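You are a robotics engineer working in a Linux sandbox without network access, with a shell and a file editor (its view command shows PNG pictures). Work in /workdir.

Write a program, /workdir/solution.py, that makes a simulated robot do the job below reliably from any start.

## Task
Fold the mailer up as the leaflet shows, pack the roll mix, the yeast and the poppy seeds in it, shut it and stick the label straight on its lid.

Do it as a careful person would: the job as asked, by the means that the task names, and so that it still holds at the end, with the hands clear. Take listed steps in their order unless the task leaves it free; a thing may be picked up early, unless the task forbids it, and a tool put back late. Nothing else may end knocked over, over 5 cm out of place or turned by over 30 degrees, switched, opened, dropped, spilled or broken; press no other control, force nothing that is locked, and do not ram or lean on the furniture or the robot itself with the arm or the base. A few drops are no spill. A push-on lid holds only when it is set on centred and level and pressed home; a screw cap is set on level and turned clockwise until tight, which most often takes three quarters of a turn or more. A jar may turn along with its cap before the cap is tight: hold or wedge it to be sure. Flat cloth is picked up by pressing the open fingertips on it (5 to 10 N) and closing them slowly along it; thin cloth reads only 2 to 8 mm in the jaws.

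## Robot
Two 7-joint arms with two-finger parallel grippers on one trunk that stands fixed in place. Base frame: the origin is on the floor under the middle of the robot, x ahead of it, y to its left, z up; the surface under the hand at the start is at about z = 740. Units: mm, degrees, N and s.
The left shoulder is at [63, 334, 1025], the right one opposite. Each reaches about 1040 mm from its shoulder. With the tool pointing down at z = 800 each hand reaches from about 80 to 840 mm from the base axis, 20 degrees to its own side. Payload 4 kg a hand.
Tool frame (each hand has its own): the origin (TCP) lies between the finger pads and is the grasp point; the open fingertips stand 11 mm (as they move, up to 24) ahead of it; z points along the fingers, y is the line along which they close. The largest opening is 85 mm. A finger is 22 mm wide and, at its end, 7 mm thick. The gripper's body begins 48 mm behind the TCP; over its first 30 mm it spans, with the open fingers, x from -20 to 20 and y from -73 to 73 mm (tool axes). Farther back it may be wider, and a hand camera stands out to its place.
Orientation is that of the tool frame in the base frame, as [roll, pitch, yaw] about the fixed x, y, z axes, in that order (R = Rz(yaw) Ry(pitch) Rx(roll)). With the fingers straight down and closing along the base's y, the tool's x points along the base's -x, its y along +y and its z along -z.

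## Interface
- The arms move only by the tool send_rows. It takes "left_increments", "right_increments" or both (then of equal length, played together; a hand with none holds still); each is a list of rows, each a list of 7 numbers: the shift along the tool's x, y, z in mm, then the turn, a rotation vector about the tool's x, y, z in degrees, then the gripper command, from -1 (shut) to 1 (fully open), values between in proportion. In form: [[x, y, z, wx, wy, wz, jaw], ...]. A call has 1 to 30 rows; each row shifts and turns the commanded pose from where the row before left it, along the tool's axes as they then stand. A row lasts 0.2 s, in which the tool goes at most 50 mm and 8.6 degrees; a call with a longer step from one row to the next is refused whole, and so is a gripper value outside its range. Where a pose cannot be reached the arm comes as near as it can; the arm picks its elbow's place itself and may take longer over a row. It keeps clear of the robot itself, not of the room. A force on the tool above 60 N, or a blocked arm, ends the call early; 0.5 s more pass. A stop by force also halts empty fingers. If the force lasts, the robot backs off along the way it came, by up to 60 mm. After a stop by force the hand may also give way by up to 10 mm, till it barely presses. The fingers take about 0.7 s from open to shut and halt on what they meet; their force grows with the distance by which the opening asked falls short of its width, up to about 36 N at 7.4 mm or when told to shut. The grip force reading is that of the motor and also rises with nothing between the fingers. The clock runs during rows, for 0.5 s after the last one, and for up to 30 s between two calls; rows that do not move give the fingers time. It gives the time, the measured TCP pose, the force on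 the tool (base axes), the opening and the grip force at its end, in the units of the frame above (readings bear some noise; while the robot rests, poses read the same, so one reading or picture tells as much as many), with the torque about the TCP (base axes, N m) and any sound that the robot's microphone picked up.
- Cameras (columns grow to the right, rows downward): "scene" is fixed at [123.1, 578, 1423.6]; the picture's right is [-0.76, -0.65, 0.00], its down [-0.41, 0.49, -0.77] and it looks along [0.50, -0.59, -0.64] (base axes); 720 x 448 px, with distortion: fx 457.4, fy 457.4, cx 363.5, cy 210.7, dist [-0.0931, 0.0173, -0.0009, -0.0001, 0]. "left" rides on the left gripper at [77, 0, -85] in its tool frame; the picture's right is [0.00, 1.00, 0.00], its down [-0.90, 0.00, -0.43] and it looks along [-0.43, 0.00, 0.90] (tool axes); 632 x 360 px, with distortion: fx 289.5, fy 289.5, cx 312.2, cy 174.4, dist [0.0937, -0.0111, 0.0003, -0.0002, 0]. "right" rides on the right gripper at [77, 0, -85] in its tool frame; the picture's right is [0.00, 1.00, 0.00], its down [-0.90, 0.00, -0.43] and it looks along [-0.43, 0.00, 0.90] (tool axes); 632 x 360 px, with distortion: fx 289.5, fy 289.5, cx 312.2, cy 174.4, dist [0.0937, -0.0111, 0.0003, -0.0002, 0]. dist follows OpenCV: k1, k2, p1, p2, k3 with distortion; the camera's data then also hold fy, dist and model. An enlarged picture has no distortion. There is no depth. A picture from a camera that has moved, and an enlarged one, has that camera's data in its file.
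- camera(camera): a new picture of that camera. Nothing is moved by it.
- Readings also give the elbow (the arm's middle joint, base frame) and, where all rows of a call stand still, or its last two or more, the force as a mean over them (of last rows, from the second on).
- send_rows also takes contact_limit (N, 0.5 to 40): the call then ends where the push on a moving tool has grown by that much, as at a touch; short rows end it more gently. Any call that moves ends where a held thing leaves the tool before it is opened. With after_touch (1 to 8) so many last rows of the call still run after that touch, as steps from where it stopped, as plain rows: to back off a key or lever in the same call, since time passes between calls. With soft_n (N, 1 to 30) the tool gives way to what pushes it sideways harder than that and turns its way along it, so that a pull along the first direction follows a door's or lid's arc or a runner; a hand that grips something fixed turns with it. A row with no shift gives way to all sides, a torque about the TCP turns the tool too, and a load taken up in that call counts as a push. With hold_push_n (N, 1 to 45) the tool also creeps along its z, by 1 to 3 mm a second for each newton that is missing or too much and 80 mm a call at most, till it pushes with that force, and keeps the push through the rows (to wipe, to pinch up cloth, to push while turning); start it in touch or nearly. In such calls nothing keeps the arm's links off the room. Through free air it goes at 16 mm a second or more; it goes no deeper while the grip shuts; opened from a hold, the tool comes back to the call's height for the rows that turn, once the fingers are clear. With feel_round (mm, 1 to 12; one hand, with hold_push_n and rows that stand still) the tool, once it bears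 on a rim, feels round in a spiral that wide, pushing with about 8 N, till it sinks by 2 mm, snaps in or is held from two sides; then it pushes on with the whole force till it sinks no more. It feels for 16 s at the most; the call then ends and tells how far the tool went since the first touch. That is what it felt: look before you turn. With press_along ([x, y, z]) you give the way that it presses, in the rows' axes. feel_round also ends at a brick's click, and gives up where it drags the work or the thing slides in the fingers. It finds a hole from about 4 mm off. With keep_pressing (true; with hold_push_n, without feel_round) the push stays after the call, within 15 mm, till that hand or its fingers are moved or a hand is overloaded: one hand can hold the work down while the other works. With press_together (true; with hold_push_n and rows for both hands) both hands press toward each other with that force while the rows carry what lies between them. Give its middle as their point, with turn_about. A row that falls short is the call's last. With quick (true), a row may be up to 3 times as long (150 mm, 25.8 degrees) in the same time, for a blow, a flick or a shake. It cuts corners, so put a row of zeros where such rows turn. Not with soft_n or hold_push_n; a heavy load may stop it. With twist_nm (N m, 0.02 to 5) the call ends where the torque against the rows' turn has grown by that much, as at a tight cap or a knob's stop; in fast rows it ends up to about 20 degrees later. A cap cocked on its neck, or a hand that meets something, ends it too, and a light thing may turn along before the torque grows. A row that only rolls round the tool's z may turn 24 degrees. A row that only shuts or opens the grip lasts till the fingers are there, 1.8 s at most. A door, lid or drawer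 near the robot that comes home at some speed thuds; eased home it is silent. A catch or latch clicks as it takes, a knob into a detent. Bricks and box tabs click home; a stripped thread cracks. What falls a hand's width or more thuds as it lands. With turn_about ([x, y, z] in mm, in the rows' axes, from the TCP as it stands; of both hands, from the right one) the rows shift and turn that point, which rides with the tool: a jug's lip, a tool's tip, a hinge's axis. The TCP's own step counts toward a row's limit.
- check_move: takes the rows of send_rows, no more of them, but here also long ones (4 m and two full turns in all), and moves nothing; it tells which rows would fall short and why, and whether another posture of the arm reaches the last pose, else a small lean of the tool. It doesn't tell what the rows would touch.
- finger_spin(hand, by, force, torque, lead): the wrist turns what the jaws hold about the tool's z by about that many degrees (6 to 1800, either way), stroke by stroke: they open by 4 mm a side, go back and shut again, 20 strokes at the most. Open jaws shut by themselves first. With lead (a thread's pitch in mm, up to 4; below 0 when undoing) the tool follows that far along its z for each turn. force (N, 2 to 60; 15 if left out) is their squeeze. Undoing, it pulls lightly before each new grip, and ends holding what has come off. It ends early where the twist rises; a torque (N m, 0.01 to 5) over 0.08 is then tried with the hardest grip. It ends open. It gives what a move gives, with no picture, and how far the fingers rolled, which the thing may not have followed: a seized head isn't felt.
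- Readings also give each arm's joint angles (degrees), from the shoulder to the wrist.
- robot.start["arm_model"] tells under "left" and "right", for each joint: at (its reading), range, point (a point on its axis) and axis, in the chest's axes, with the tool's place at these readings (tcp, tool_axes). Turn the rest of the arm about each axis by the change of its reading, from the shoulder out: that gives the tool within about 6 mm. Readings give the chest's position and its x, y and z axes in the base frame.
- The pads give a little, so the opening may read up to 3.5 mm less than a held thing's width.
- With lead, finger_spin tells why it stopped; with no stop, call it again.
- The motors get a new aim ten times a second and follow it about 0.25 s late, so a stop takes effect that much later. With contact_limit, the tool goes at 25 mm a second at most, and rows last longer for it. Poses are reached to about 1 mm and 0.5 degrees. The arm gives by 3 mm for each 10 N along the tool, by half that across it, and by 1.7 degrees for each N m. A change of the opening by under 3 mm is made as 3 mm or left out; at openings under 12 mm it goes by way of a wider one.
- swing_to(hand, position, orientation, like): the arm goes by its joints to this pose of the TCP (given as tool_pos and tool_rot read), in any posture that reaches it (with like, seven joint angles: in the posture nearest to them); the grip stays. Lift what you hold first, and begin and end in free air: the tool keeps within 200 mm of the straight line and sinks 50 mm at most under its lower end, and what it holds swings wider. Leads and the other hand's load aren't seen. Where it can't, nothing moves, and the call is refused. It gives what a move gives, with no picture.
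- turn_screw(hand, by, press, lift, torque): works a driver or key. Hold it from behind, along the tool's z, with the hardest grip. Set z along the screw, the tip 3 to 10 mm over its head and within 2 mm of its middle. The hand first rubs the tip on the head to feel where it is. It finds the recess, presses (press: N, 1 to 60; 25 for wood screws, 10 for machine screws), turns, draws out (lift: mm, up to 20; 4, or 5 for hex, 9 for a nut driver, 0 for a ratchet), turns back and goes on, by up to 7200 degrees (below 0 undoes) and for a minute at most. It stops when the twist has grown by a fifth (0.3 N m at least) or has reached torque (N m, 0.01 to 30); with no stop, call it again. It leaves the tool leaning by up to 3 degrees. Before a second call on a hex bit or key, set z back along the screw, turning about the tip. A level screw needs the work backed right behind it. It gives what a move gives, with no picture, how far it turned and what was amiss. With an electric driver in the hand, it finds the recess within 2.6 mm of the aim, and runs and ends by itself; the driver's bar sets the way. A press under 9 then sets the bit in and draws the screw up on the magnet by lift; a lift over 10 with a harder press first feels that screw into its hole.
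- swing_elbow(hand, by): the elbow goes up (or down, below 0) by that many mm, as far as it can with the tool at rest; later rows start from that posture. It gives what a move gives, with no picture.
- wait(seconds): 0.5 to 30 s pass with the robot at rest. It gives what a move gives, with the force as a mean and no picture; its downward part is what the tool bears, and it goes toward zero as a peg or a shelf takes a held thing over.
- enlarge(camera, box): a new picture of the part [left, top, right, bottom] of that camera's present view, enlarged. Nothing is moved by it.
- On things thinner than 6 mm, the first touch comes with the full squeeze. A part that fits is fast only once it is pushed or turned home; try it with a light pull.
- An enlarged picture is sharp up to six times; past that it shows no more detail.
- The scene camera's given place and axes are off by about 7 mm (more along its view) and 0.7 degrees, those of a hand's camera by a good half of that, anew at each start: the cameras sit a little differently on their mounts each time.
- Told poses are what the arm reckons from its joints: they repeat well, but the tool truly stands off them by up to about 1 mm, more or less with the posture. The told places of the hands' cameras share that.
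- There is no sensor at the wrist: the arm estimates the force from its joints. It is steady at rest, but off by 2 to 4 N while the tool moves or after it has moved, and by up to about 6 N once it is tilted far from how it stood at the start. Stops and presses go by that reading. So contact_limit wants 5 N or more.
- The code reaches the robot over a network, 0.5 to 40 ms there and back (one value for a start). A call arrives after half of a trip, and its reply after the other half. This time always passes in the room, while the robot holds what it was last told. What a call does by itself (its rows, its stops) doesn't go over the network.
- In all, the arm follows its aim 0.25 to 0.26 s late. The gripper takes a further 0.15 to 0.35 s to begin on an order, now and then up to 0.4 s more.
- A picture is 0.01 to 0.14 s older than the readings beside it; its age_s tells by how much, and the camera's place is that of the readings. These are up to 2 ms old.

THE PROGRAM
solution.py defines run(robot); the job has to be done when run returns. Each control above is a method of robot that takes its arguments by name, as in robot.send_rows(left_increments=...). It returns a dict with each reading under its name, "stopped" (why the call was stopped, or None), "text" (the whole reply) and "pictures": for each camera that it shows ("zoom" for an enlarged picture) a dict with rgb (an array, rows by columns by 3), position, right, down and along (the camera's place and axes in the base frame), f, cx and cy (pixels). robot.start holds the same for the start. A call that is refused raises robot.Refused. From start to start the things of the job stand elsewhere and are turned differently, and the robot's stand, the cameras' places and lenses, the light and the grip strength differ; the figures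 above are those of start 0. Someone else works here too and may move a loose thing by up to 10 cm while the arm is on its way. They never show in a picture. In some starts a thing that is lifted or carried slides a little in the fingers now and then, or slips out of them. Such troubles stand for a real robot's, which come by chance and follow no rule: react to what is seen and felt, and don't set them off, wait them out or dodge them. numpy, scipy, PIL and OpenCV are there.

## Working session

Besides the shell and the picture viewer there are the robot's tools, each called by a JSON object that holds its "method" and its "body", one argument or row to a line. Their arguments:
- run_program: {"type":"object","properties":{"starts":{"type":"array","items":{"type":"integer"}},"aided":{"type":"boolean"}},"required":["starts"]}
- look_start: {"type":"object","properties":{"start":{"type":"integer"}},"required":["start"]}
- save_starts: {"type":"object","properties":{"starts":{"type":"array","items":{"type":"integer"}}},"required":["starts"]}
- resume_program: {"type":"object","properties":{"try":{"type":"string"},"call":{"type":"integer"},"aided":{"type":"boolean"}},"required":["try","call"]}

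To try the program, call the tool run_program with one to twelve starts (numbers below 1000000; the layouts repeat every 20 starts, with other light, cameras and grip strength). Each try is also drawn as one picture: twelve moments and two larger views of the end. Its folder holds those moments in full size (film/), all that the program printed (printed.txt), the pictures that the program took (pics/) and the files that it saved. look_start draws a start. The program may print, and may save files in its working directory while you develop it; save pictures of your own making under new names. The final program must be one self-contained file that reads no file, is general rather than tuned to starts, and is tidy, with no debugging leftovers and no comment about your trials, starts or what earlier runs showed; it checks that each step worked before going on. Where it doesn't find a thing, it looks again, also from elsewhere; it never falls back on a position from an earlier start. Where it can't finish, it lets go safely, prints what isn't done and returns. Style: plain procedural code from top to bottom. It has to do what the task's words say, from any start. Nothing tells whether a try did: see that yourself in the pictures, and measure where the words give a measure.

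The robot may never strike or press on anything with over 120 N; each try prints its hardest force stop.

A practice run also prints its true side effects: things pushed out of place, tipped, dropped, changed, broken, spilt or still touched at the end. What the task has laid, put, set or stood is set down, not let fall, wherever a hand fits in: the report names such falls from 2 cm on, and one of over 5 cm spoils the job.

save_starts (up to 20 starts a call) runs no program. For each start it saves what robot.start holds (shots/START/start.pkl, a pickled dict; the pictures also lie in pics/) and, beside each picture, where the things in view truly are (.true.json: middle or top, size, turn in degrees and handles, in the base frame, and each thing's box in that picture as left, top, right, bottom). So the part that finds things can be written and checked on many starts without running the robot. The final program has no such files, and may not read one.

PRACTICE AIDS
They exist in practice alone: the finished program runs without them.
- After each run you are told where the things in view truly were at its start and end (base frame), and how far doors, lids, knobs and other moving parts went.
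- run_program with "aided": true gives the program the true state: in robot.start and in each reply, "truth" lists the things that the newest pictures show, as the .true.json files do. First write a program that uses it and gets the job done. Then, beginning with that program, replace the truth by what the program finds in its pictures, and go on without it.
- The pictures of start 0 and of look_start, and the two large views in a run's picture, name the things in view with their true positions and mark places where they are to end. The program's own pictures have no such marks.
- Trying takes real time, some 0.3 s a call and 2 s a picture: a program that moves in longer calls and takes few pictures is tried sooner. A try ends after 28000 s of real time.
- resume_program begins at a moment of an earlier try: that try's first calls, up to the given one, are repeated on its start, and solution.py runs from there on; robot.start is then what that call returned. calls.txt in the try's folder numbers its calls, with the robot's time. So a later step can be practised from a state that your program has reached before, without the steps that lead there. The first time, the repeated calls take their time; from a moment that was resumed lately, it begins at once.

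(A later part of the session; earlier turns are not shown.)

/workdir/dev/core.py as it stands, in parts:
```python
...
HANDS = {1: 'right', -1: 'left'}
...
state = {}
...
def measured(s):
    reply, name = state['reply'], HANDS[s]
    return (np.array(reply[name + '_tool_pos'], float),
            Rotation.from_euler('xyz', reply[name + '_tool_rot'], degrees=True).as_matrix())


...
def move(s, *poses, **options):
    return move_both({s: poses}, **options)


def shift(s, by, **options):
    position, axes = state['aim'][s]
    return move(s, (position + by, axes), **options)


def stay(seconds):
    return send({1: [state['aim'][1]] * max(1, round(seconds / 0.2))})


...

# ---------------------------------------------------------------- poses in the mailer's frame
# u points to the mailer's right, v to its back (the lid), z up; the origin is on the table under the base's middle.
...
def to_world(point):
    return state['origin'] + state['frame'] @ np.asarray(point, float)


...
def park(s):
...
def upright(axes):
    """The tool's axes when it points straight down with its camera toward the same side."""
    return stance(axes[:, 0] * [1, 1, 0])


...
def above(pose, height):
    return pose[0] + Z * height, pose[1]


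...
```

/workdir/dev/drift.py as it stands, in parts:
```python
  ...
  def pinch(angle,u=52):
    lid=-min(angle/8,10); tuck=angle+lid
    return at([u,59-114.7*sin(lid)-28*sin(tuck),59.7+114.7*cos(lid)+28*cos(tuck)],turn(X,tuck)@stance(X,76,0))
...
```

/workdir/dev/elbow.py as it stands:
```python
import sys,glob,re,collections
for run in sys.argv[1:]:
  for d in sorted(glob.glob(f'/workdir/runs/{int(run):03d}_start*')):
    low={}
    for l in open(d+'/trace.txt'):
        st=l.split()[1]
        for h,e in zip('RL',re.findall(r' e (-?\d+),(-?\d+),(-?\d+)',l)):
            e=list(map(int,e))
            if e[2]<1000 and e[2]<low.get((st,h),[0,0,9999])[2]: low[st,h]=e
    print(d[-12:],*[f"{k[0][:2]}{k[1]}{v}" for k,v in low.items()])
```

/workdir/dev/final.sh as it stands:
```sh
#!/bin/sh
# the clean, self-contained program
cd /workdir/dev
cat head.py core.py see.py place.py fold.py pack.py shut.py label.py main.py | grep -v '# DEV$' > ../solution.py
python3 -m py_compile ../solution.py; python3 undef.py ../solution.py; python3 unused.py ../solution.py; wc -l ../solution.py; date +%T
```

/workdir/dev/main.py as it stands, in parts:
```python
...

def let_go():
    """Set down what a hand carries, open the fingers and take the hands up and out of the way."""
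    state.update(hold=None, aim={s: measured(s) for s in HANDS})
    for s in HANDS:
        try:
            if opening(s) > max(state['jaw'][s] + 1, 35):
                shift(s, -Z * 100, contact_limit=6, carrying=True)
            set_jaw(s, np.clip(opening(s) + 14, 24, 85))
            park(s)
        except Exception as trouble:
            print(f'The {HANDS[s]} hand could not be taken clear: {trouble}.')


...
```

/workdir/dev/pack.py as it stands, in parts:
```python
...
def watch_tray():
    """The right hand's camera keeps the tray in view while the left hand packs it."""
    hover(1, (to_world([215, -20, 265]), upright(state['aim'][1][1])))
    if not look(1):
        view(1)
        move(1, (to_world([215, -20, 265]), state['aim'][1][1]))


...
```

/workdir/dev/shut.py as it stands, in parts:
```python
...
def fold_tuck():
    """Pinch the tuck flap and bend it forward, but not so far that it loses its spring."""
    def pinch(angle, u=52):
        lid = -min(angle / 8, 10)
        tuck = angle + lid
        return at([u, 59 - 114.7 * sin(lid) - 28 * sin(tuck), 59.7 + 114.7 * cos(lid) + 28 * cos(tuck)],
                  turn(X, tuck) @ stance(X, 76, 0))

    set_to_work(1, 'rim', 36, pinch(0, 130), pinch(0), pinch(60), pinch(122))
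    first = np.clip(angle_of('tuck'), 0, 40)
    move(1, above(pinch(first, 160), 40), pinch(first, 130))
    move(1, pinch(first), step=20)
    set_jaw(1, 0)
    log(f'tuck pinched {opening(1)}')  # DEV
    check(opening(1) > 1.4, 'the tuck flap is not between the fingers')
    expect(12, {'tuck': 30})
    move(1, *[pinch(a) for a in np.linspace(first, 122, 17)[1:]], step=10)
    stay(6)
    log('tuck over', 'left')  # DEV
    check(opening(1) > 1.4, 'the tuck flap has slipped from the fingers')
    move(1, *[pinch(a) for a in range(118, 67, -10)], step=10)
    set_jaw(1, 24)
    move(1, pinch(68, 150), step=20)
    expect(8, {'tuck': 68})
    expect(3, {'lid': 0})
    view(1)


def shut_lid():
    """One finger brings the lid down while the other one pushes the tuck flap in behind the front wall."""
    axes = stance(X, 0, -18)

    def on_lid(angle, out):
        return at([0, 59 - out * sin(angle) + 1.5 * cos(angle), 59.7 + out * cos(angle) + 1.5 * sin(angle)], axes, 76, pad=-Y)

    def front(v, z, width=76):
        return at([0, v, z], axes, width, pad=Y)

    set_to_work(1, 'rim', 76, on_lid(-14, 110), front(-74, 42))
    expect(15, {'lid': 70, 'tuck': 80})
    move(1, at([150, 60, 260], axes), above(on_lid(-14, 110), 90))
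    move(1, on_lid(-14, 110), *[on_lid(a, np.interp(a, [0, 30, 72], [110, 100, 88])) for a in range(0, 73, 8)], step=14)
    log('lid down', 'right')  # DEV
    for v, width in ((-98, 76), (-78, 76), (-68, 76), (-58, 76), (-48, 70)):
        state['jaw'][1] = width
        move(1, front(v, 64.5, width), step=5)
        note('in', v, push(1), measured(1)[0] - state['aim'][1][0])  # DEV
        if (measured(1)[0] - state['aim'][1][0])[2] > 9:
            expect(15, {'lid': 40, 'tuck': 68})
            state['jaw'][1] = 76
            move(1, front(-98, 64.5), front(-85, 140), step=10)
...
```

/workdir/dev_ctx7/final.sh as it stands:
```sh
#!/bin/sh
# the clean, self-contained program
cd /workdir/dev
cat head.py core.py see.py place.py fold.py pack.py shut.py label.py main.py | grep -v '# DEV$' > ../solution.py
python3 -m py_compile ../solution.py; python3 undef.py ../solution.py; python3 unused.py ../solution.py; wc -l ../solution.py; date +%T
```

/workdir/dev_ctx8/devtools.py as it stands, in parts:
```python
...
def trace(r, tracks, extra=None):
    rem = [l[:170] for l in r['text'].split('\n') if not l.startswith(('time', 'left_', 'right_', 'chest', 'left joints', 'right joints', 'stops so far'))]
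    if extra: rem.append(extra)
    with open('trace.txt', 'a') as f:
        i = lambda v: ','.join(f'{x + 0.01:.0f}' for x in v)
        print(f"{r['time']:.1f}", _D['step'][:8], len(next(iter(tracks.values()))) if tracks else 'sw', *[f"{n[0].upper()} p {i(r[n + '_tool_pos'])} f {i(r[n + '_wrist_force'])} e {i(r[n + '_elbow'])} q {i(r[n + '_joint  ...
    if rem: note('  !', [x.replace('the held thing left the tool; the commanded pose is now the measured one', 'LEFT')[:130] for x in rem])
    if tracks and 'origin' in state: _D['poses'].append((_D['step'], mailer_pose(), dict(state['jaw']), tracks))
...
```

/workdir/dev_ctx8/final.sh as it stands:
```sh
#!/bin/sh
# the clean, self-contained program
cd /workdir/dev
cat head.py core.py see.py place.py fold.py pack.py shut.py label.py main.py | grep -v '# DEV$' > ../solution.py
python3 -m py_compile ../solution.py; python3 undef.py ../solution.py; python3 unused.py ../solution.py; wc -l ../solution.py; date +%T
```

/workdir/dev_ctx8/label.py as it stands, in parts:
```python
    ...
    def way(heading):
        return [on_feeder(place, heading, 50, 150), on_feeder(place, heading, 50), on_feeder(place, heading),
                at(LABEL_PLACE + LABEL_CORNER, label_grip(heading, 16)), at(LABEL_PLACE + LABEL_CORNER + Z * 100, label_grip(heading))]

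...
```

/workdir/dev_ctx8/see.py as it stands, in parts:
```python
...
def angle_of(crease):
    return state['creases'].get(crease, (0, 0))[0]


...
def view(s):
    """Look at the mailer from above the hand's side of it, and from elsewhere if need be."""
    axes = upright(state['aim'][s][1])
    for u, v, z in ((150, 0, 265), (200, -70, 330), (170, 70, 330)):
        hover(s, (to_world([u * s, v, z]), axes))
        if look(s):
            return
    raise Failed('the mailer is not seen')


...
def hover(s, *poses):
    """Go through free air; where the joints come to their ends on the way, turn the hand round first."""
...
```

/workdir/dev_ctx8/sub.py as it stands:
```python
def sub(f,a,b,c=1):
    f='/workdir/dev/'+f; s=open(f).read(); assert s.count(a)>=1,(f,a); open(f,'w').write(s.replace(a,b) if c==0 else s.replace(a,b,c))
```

View /tmp/a.png

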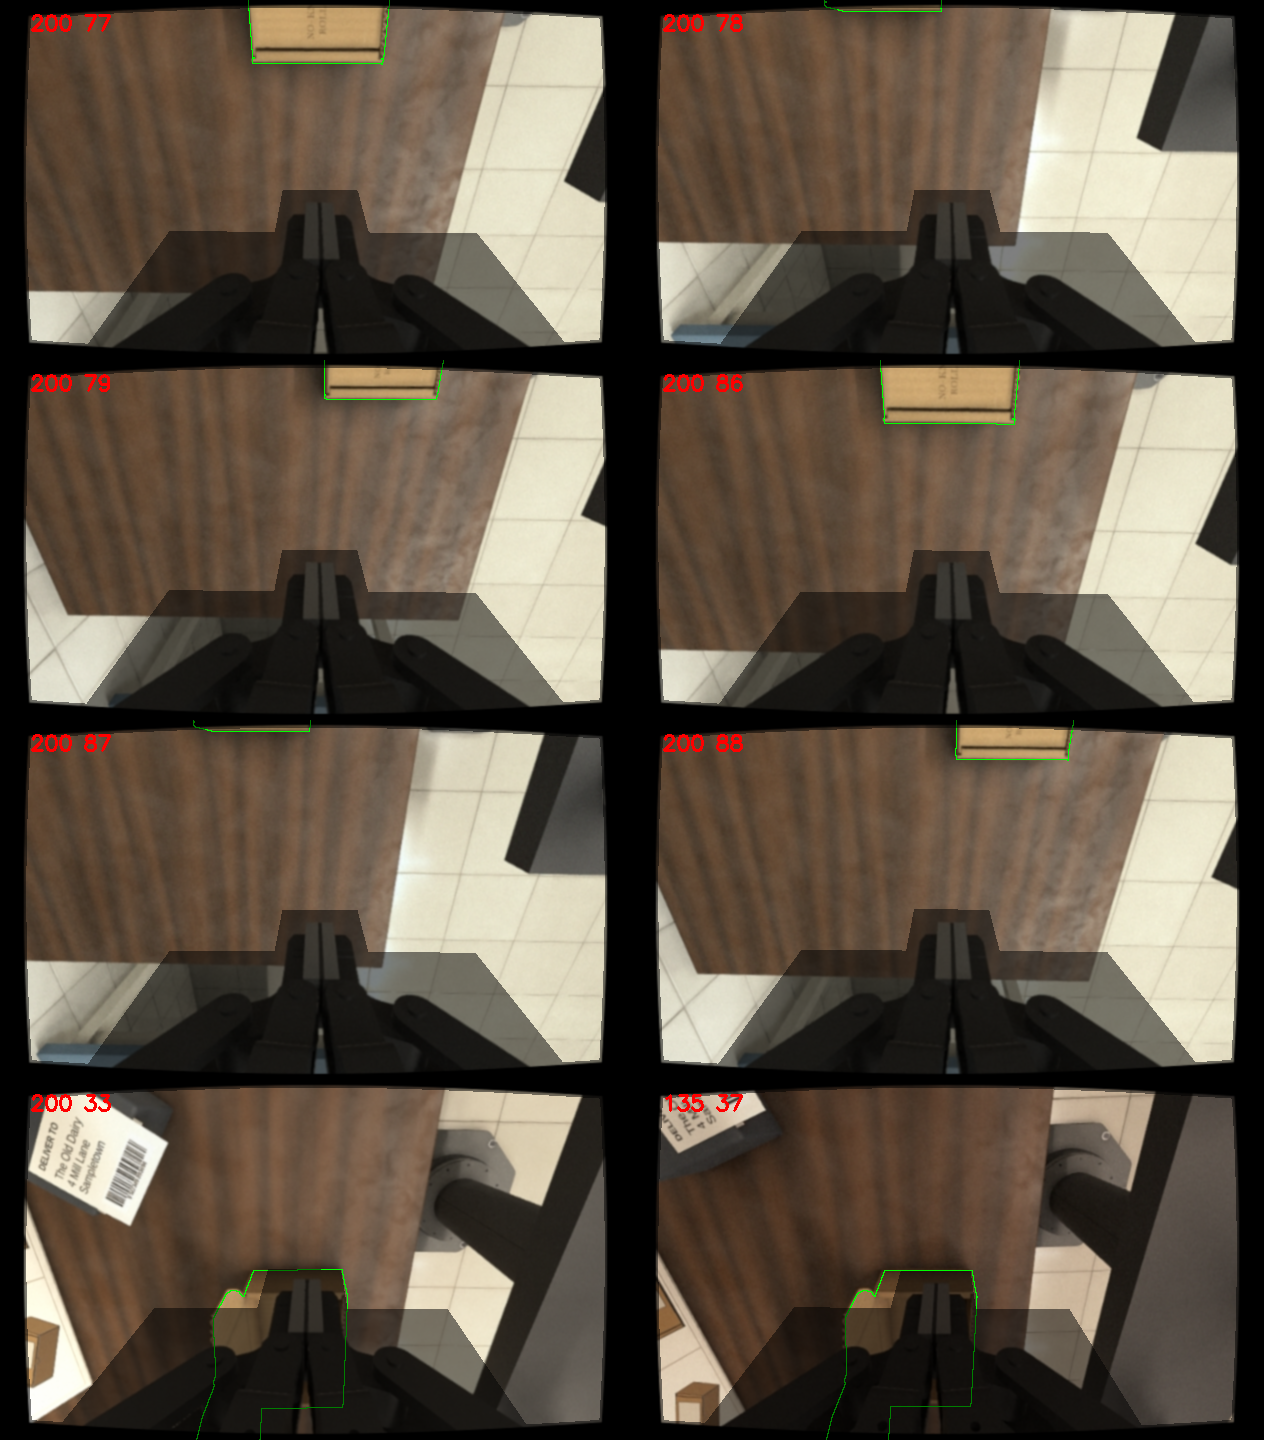

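```bash
cd /workdir; for s in 117 135 200 206 211 214 125 202; do echo "-- $s"; sed -n '/== 10/,/== 13/p' runs/064_start$s/log.txt | grep -E "look|packed" | sed -E 's/ at \[[^]]*\]//; s/ F=.*//; s/true .* in mailer//; s/^[0-9]+ //; s/look p[0-9]+ //; s/ +/ /g' | tr '\n' ';' ; echo; done
```

```text
-- 117
BAD m=0.90 err [ 3.7 1.2 -1.9];m=0.91 err [ 1.2 -0.3 -0.7];BAD m=0.86 err [ 2.8 0.9 -0.9];m=0.89 err [-0.5 -0. -0.1];m=0.93 err [-0.3 -0.8 -0.2];m=0.96 err [ 0.3 2.2 -0.3];m=0.98 err [-0.4 -0.7 -0.2];packed roll mix [-48.8 2.5 19. ] 89 tilt 0;m=0.96 err [-0.4 0.1 -0.3];m=0.96 err [-0.4 -0.1 -0.4];packed yeast [23.9 24.4 13. ] -1 tilt 0;m=0.96 err [-0.2 -0.7 -0.2];m=0.96 err [-0.5 -1.1 -0.1];packed poppy seeds [ 23.7 -23.7 13. ] 0 tilt 0;
-- 135
BAD m=0.38 err [19.8 -1.5 32.9];m=0.93 err [ 0.9 -0.9 -0.2];BAD m=0.89 err [ 2.5 -1.3 -0.7];m=0.97 err [ 1.4 -0.7 -0.4];m=0.93 err [ 1.2 -1.5 -0.3];m=0.95 err [ 0.5 0.6 -0.5];m=0.98 err [ 1.4 -2.2 -0.6];packed roll mix [-47.5 5.4 19. ] 89 tilt 0;m=0.98 err [ 1.6 -1.8 -0.5];m=0.95 err [ 1.4 -1.7 -0.5];packed yeast [23.2 26.6 13. ] 1 tilt 0;m=0.96 err [ 1.5 -1.4 -0.6];m=0.95 err [ 1.3 -1.8 -0.5];packed poppy seeds [ 23.2 -23.3 13. ] 0 tilt 0;
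-- 200
BAD m=0.44 err [37.4 11.7 36.2];m=0.91 err [ 0.1 -0.8 -0.3];BAD m=0.83 err [ 5.7 0.8 -2.3];m=0.89 err [ 0.1 -0.8 -0.4];m=0.90 err [ 0.1 -0.6 -0.1];m=0.95 err [-0.3 1.6 -0.4];m=0.93 err [ 0. -0.4 -0.1];packed roll mix [-47.4 1.7 19. ] -90 tilt 0;m=0.95 err [ 0.3 -0.1 -0.2];m=0.95 err [ 0.3 -0.2 -0.5];packed yeast [22.1 26.5 13. ] 0 tilt 0;m=0.98 err [ 0.4 -0.3 -0.4];m=0.95 err [ 0.3 -0.4 -0.3];packed poppy seeds [ 22.4 -22.6 13. ] 0 tilt 0;
-- 206
BAD m=0.93 err [ 0.7 0.1 -0.5];m=0.95 err [ 0.1 0.8 -0.8];BAD m=0.97 err [ 2. 0.5 -1.2];m=0.99 err [ 0. 1. -0.9];m=0.95 err [-0.2 0.7 -0.5];m=0.95 err [ 0.8 1.9 -0.6];m=0.99 err [-0.2 -0. -0.6];packed roll mix [-49. 4.4 19. ] 89 tilt 0;m=0.99 err [-0.1 -0.6 -0.6];m=0.99 err [ 0.1 0. -0.6];packed yeast [22.6 23.4 13. ] 0 tilt 0;m=0.98 err [ 0.1 -1.4 -0.7];m=0.98 err [-0.2 -1.3 -0.7];packed poppy seeds [ 22.2 -25.3 13. ] 0 tilt 0;
-- 211
m=0.94 err [ 3.2 -0.3 -1. ];BAD m=0.94 err [ 2.7 0. -0.5];m=0.92 err [ 0.4 -0.5 0.2];m=0.94 err [-0.8 -0.7 -0.1];m=0.97 err [-1.3 2.8 -0.2];m=0.99 err [-0.6 -0.6 0.1];packed roll mix [-48.7 4. 19. ] 88 tilt 0;m=0.97 err [-0. 0. -0.2];m=0.99 err [-0.2 -0.2 -0.1];packed yeast [23.8 27.1 13. ] 0 tilt 0;m=0.99 err [-0.4 -0.2 -0.2];m=0.98 err [-0.3 -0.3 -0.1];packed poppy seeds [ 22.6 -21.9 13. ] 0 tilt 0;
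-- 214
BAD m=0.89 err [ 3.9 -0.2 -1.1];m=0.91 err [ 1.2 -1.1 -0. ];BAD m=0.94 err [ 3.4 -1.5 -0.8];m=0.94 err [ 2.2 -0.9 -0.7];m=0.94 err [ 1.4 -1.2 -0.2];m=0.97 err [-0.9 1.1 -0.1];m=0.98 err [ 1.7 -1. -0.2];packed roll mix [-47.8 3.7 19. ] 87 tilt 0;m=0.98 err [ 1.7 -1.4 -0.2];m=0.98 err [ 1.6 -1.1 -0.1];packed yeast [22.2 26.3 13. ] 0 tilt 0;m=0.98 err [ 1.6 -1. -0.2];m=0.93 err [ 1.6 -1.1 -0.2];packed poppy seeds [ 22.8 -21.7 13. ] 0 tilt 0;
-- 125
m=0.92 err [ 1.4 -1. 0.2];m=0.93 err [ 1.1 -1. 0.3];m=0.95 err [ 0.7 -1.4 0.3];m=0.99 err [0.1 1.8 0. ];m=1.00 err [ 0.9 -1.2 0.2];packed roll mix [-48.6 3.8 19. ] 89 tilt 0;m=0.96 err [ 0.5 -1.3 0.2];m=0.99 err [ 0.6 -1.2 0.1];packed yeast [22.1 27. 13. ] 0 tilt 0;m=0.97 err [ 0.4 -1.3 0.2];m=1.00 err [ 0.6 -0.9 0.1];packed poppy seeds [ 22.8 -24.1 13. ] 0 tilt 0;
-- 202
m=0.94 err [ 1.6 1. -0.3];m=0.93 err [ 2.3 0.5 -0.4];m=0.96 err [ 1.4 0.2 -0.1];m=0.96 err [-0.7 1.8 -0. ];m=0.91 err [ 1. -0.4 -0. ];packed roll mix [-47.4 4.9 19. ] 89 tilt 0;m=0.88 err [1. 0.2 0.1];m=0.90 err [ 0.7 -0. 0.1];packed yeast [23. 27.2 13. ] 0 tilt 0;m=0.93 err [ 0.7 -0.6 0.2];m=0.99 err [ 0.7 -0.3 0.3];packed poppy seeds [ 22.5 -23.8 13. ] 0 tilt 0;
```

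```bash
cd /workdir/dev; cat > /tmp/ed.py <<'E'
from sub import sub
sub('pack.py','''    hover(1, (to_world([215, -20, 265]), upright(state['aim'][1][1])))
''','''    state['jaw'][1] = 62
    hover(1, (to_world([215, -20, 265]), upright(state['aim'][1][1])))
''')
sub('see.py','''    for u, v, z in ((150, 0, 265), (200, -70, 330), (170, 70, 330)):
        hover(s, (to_world([u * s, v, z]), axes))
''','''    nearer = 140 if axes[:, 0] @ state['frame'][:, 0] * s < -0.5 and state['hold'] is None else 0
    for u, v, z in ((150, 0, 265), (200, -70, 330), (170, 70, 330)):
        hover(s, (to_world([(u - nearer) * s, v, z]), axes))
''')
sub('core.py','''# ---------------------------------------------------------------- poses in the mailer's frame''','''def raise_elbow(s, height):
    """An elbow sinks while a level hand rolls; lift it to a height over the table."""
    lacking = state['table'] + height - state['reply'][HANDS[s] + '_elbow'][2]
    if lacking > 20:
        state['reply'] = state['robot'].swing_elbow(hand=HANDS[s], by=float(lacking))
        trace(state['reply'], None)  # DEV


# ---------------------------------------------------------------- poses in the mailer's frame''')
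sub('shut.py',"np.clip(angle_of('tuck'), 0, 40)","np.clip(angle_of('tuck'), 0, 55)")
sub('shut.py','''    move(1, above(pinch(first, 160), 40), pinch(first, 130))
    move(1, pinch(first), step=20)
''','''    move(1, above(pinch(first, 160), 40))
    raise_elbow(1, 560)
    move(1, pinch(first, 130))
    move(1, pinch(first), step=20)
''')
sub('shut.py','''    move(1, *[pinch(a) for a in np.linspace(first, 122, 17)[1:]], step=10)
''','''    for angles in np.split(np.linspace(first, 122, 17)[1:], 2):
        raise_elbow(1, 400)
        move(1, *[pinch(a) for a in angles], step=10)
''')
sub('shut.py',"for a in range(0, 73, 8)], step=14)\n","for a in range(0, 81, 8)], step=14)\n    stay(6)\n")
sub('shut.py','''"""One finger brings the lid down while''','''"""One finger brings the lid down and keeps it there while''')
sub('main.py','''def let_go():
    """Set down what a hand carries, open the fingers and take the hands up and out of the way."""
''','''def back_out(s):
    """Draw a hand that leans far over back along its fingers, so that it lifts nothing as it rises."""
    position, axes = state['aim'][s]
    if axes[2, 2] > -0.65 and position[2] < state['table'] + 230:
        try:
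            shift(s, -110 * axes[:, 2] + Z * 110 * max(axes[2, 2], 0), step=20)
        except OutOfReach:
            state['aim'][s] = measured(s)


def let_go():
    """Set down what a hand carries, open the fingers and take the hands up and out of the way."""
''')
sub('main.py',"            park(s)\n","            back_out(s)\n            park(s)\n")
E
PYTHONPATH=. python3 /tmp/ed.py; cd ..; STOP=16 dev/mk.sh 64 206 14
```

```text
06:50:19try 064_start206 call 543
```

{"method": "resume_program", "body": {
  "try": "064_start206",
  "call": 543,
  "aided": true
}}

```text
start 206: the program ran to its end; ended at 1038 s after 91 calls; force stops 0; side effects: none; picture: runs/065_start206/film.png
truly, at the start (base frame, mm): mailer middle [412.0, 19.0, 741.0], turned -68.0 degrees; roll mix middle [681.0, 360.0, 756.0], turned -120.0 degrees; mailer inside top [416.0, 20.0, 743.0], turned -68.0 degrees; yeast middle [492.0, 366.0, 750.0], turned 160.0 degrees; poppy seeds middle [589.0, 395.0, 750.0], turned -76.0 degrees; label middle [507.0, -283.0, 815.0], turned -106.0 degrees; mailer right outer wall middle [460.0, -100.0, 741.0], turned to -0.0 degrees (shut 90.0, open 0.0); mailer right wall top middle [473.0, -130.0, 741.0], turned to 0.0 degrees (shut 90.0, open 0.0); mailer right back ear middle [538.0, -61.0, 741.0], turned to 0.0 degrees (shut 90.0, open 0.0); mailer right front ear middle [378.0, -126.0, 741.0], turned to -0.0 degrees (shut 90.0, open 0.0); mailer right inner wall middle [485.0, -159.0, 741.0], turned to 0.0 degrees (shut 90.0, open 0.0); mailer back wall middle [494.0, 52.0, 741.0], turned to -0.0 degrees (shut 90.0, open 0.0); mailer front wall middle [331.0, -14.0, 741.0], turned to 0.0 degrees (shut 90.0, open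 0.0); mailer right lid wing middle [616.0, -16.0, 741.0], turned to 0.0 degrees (shut 90.0, open 0.0); mailer lid middle [574.0, 84.0, 741.0], turned to -0.0 degrees (shut 90.0, open 0.0); mailer left outer wall middle [365.0, 137.0, 741.0], turned to -0.0 degrees (shut 90.0, open 0.0)
truly, at the end (base frame, mm): mailer middle [421.0, 27.0, 741.0], turned -88.0 degrees; roll mix middle [423.0, 78.0, 759.0], turned -179.0 degrees; yeast middle [445.0, 5.0, 753.0], turned 91.0 degrees; poppy seeds middle [395.0, 4.0, 753.0], turned -89.0 degrees; label middle [507.0, -283.0, 815.0], turned -106.0 degrees; mailer right wall top middle [424.0, -68.0, 800.0], turned to 86.9 degrees (shut 90.0, open 0.0); mailer right lid wing middle [424.0, -58.0, 776.0], turned to 95.4 degrees (shut 90.0, open 0.0); mailer right outer wall middle [424.0, -71.0, 771.0], turned to 89.5 degrees (shut 90.0, open 0.0); mailer right inner wall middle [424.0, -64.0, 771.0], turned to 92.4 degrees (shut 90.0, open 0.0); mailer right front ear middle [391.0, -69.0, 770.0], turned to 89.5 degrees (shut 90.0, open 0.0); mailer right back ear middle [456.0, -67.0, 769.0], turned to 89.5 degrees (shut 90.0, open 0.0); mailer lid middle [421.0, 27.0, 797.0], turned to 90.8 degrees (shut 90.0, open 0.0); mailer tuck flap middle [365.0, 26.0, 770.0], turned to 88.7 degrees (shut 90.0, open 0.0); mailer front wall middle [362.0, 25.0, 770.0], turned to 89.2 degrees (shut 90.0, open 0.0); mailer back wall middle [479.0, 29.0, 771.0], turned to 91.2 degrees (shut 90.0, open 0.0); label feeder middle [541.0, -293.0, 777.0], turned -106.0 degrees
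truly, parts that move: mailer right outer wall turns from 90 (shut) to 0 (open) degrees: -0 at the start, -0.1 to 90.5 on the way, 89.5 at the end; mailer right wall top turns from 90 (shut) to 0 (open) degrees: 0 at the start, -2.7 to 88.7 on the way, 86.9 at the end; mailer right back ear turns from 90 (shut) to 0 (open) degrees: 0 at the start, -64.6 to 120.9 on the way, 89.5 at the end; mailer right front ear turns from 90 (shut) to 0 (open) degrees: -0 at the start, -30.2 to 123.5 on the way, 89.5 at the end; mailer right inner wall turns from 90 (shut) to 0 (open) degrees: 0 at the start, 0 to 139.6 on the way, 92.4 at the end; mailer back wall turns from 90 (shut) to 0 (open) degrees: -0 at the start, -0 to 158.1 on the way, 91.2 at the end; mailer front wall turns from 90 (shut) to 0 (open) degrees: 0 at the start, 0 to 149 on the way, 89.2 at the end; mailer right lid wing turns from 90 (shut) to 0 (open) degrees: 0 at the start, 0 to 160.3 on the way, 95.4 at the end
The mailer is folded, packed, shut and labelled.
```

```bash
cd /workdir; cut -c1-150 runs/065_start206/log.txt; grep 14fold runs/065_start206/trace.txt | cut -c1-130 | tail -17
```

```text
877 == 14fold_tuck
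878   ! ['stopped in row 3 (right hand): LEFT']
888 look p501 m=0.97 at [420.  29. -88.] err [ 0.4  0.2 -0.1] F=91~1/89 B=90~1/90
904 look p502 m=0.96 at [420.  29. -88.] err [-0.3 -0.2 -0.5] F=92~1/89 B=90~0/90
915 tuck pinched 2.8 R 52,59,203 f -5,2,-1 L -103,-17,57 f 0,1,-29 | LLW=94 TF=-1 | -0,0,1 1 0
926 tuck over R 53,52,163 f -7,4,-6 L -103,-17,57 f 0,1,-28 | L=-5 TF=119 | -0,1,1 1 0
937 look p503 m=0.96 at [421.  29. -88.] err [-0.5 -0.2 -0.1] F=92~1/90 B=89~1/89 T=46~6/66!
937 == 15fold_wing 1
948 look p504 m=0.97 at [421.  29. -88.] err [-1.1 -0.2 -0.1] F=92~1/90 B=90~2/89 T=46~8/66!
967 squeezed 14.0 R 62,53,104 f -4,-1,-4 L -103,-16,57 f 0,1,-28 | L=1 RLW=160 | -0,1,1 0 0
975 look p505 m=0.98 at [421.  29. -88.] err [-1.3 -0.1 -0.3] F=92~1/90 B=90~1/90 T=46~8/66! RW=92~19/96
975 == 16shut_lid
988 look p506 m=0.97 at [421.  29. -88.] err [-1.3 -0.1 -0.3] F=93~1/90 B=90~1/90 T=46~8/66!
1002 lid down R 1,-64,65 f -3,-0,-3 L -103,-16,57 f -0,1,-29 | L=77 RLW=96 TF=69 | -0,1,1 0 0
1004 in -98 [-2.6 -0.  -0.3] [-1.1 -0.5 -0.4]
1006 in -78 [ 0.3 -0.1 -1.6] [-0.5 -0.4 -0.6]
1007 in -68 [-3.4  4.9 -5.7] [-3.2 -0.1  1.4]
1008 in -58 [-1.2  1.2 -2.9] [-1.3  0.1  1.2]
1010 in -48 [-0.8  4.8 -5.6] [-0.4  0.3  2.7]
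1010 in-48 R -0,-15,78 f -1,5,-6 L -103,-16,57 f -0,1,-28 | L=56 TF=104 | -0,1,1 0 0
1011   ! ['stopped in row 2 (right hand): LEFT']
1013   ! ['stopped in row 2 (right hand): LEFT']
1015 w50 R -0,-22,73 f -0,-1,-2 L -104,-17,55 f -1,3,-32 | L=69 TF=115 | 1,1,1 0 0
1017   ! ['stopped in row 4 (right hand): LEFT']
1020 home R -0,-51,50 f 0,3,-4 L -103,-17,56 f 0,2,-33 | L=91 TF=89 | 2,1,1 0 0
1030   ! ['stopped in row 3 (left hand): LEFT']
1038 look p507 m=1.00 at [421.  27. -88.] err [-1.2  0.5 -0.4] F=90~1/89 B=91~1/91 T=86~6/89 L=83~1/91
1038 alone R 148,-0,245 f 0,1,2 L -332,-10,272 f -0,0,1 | BW=91 | 1,1,1 0 0
900.9 14fold_t 2 R p 400,-301,1030 f -1,-1,-2 e 130,-439,1425 q -53,19,-74,102,19,74,-114 | L p 400,138,814 f -1,0,29 e 311,427,13
901.8 14fold_t sw R p 400,-301,1030 f -0,-2,0 e 126,-426,1429 q -51,17,-70,102,17,73,-112 | L p 400,138,814 f -1,0,29 e 310,427,13
903.5 14fold_t 5 R p 424,-120,1004 f -1,1,0 e 253,-370,1397 q -9,29,-60,92,26,74,-143 | L p 400,138,814 f -1,-0,29 e 310,427,1349 
904.5 14fold_t 2 R p 425,-121,1005 f -1,1,0 e 252,-371,1397 q -9,29,-60,92,25,74,-143 | L p 400,138,814 f -1,0,29 e 310,427,1349 q
907.0 14fold_t 10 R p 483,-153,989 f -4,-3,0 e 278,-683,1097 q -57,81,-85,105,5,44,-94 | L p 400,138,814 f -1,1,29 e 310,427,1349 
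910.0 14fold_t sw R p 483,-153,989 f 0,-3,1 e 300,-542,1298 q -40,50,-38,105,-52,65,-42 | L p 400,138,814 f -1,0,29 e 310,427,1349
911.0 14fold_t 2 R p 483,-122,948 f -1,-3,2 e 332,-540,1268 q -37,55,-38,107,-54,58,-36 | L p 400,138,814 f -1,0,29 e 310,427,1349
912.4 14fold_t 4 R p 480,-45,948 f -1,-5,1 e 360,-504,1262 q -29,56,-42,110,-63,49,-33 | L p 400,138,814 f -1,0,29 e 310,427,1349 
914.8 14fold_t 6 R p 481,-45,949 f -1,-5,2 e 360,-504,1263 q -29,56,-41,109,-63,49,-33 | L p 400,138,814 f -1,0,29 e 310,427,1349 
916.9 14fold_t 8 R p 468,-46,935 f -3,-6,5 e 355,-601,1155 q -41,73,-59,123,-81,27,48 | L p 400,138,814 f -1,1,29 e 310,427,1349 q
919.0 14fold_t 8 R p 468,-46,901 f -4,-7,7 e 357,-628,1006 q -44,93,-58,119,-73,32,114 | L p 400,138,814 f -1,0,29 e 310,427,1349 
925.6 14fold_t 30 R p 468,-46,901 f -4,-7,6 e 357,-628,1005 q -44,93,-58,119,-73,32,114 | L p 400,138,814 f -1,0,28 e 310,427,1349
928.5 14fold_t 11 R p 468,-45,931 f -2,-7,5 e 355,-610,1133 q -42,76,-60,123,-83,26,58 | L p 400,138,814 f -1,1,29 e 310,427,1349 
930.8 14fold_t 6 R p 468,-45,930 f -2,-5,2 e 356,-609,1132 q -42,76,-60,123,-84,25,59 | L p 400,138,814 f -1,0,29 e 310,427,1349 q
933.1 14fold_t 5 R p 471,-142,930 f -1,-3,2 e 297,-638,1186 q -51,68,-49,119,-61,42,39 | L p 400,138,814 f -1,0,29 e 310,426,1349 
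936.0 14fold_t 11 R p 424,-120,1006 f -1,-0,0 e 196,-307,1423 q 12,19,-24,93,8,70,-53 | L p 400,138,814 f -1,0,29 e 310,426,1349 q
936.9 14fold_t 2 R p 423,-120,1005 f -2,0,0 e 195,-307,1423 q 12,19,-24,93,8,70,-53 | L p 400,138,814 f -1,0,29 e 310,426,1349 q -
```

```bash
cd /workdir; dev/final.sh; grep -c "" solution.py; grep -n "DEV\|note(\|truth" solution.py | head; python3 dev/dry.py 0 2>&1 | tail -2; dev/final.sh >/dev/null; md5sum solution.py; cp solution.py dev/final_a.py
```

```text
long lines 2 145
1660 ../solution.py
07:09:42
1660
                                                                                         ^^
NameError: name '_D' is not defined
d5307806c07afc96694874ea976a2360  solution.py
```

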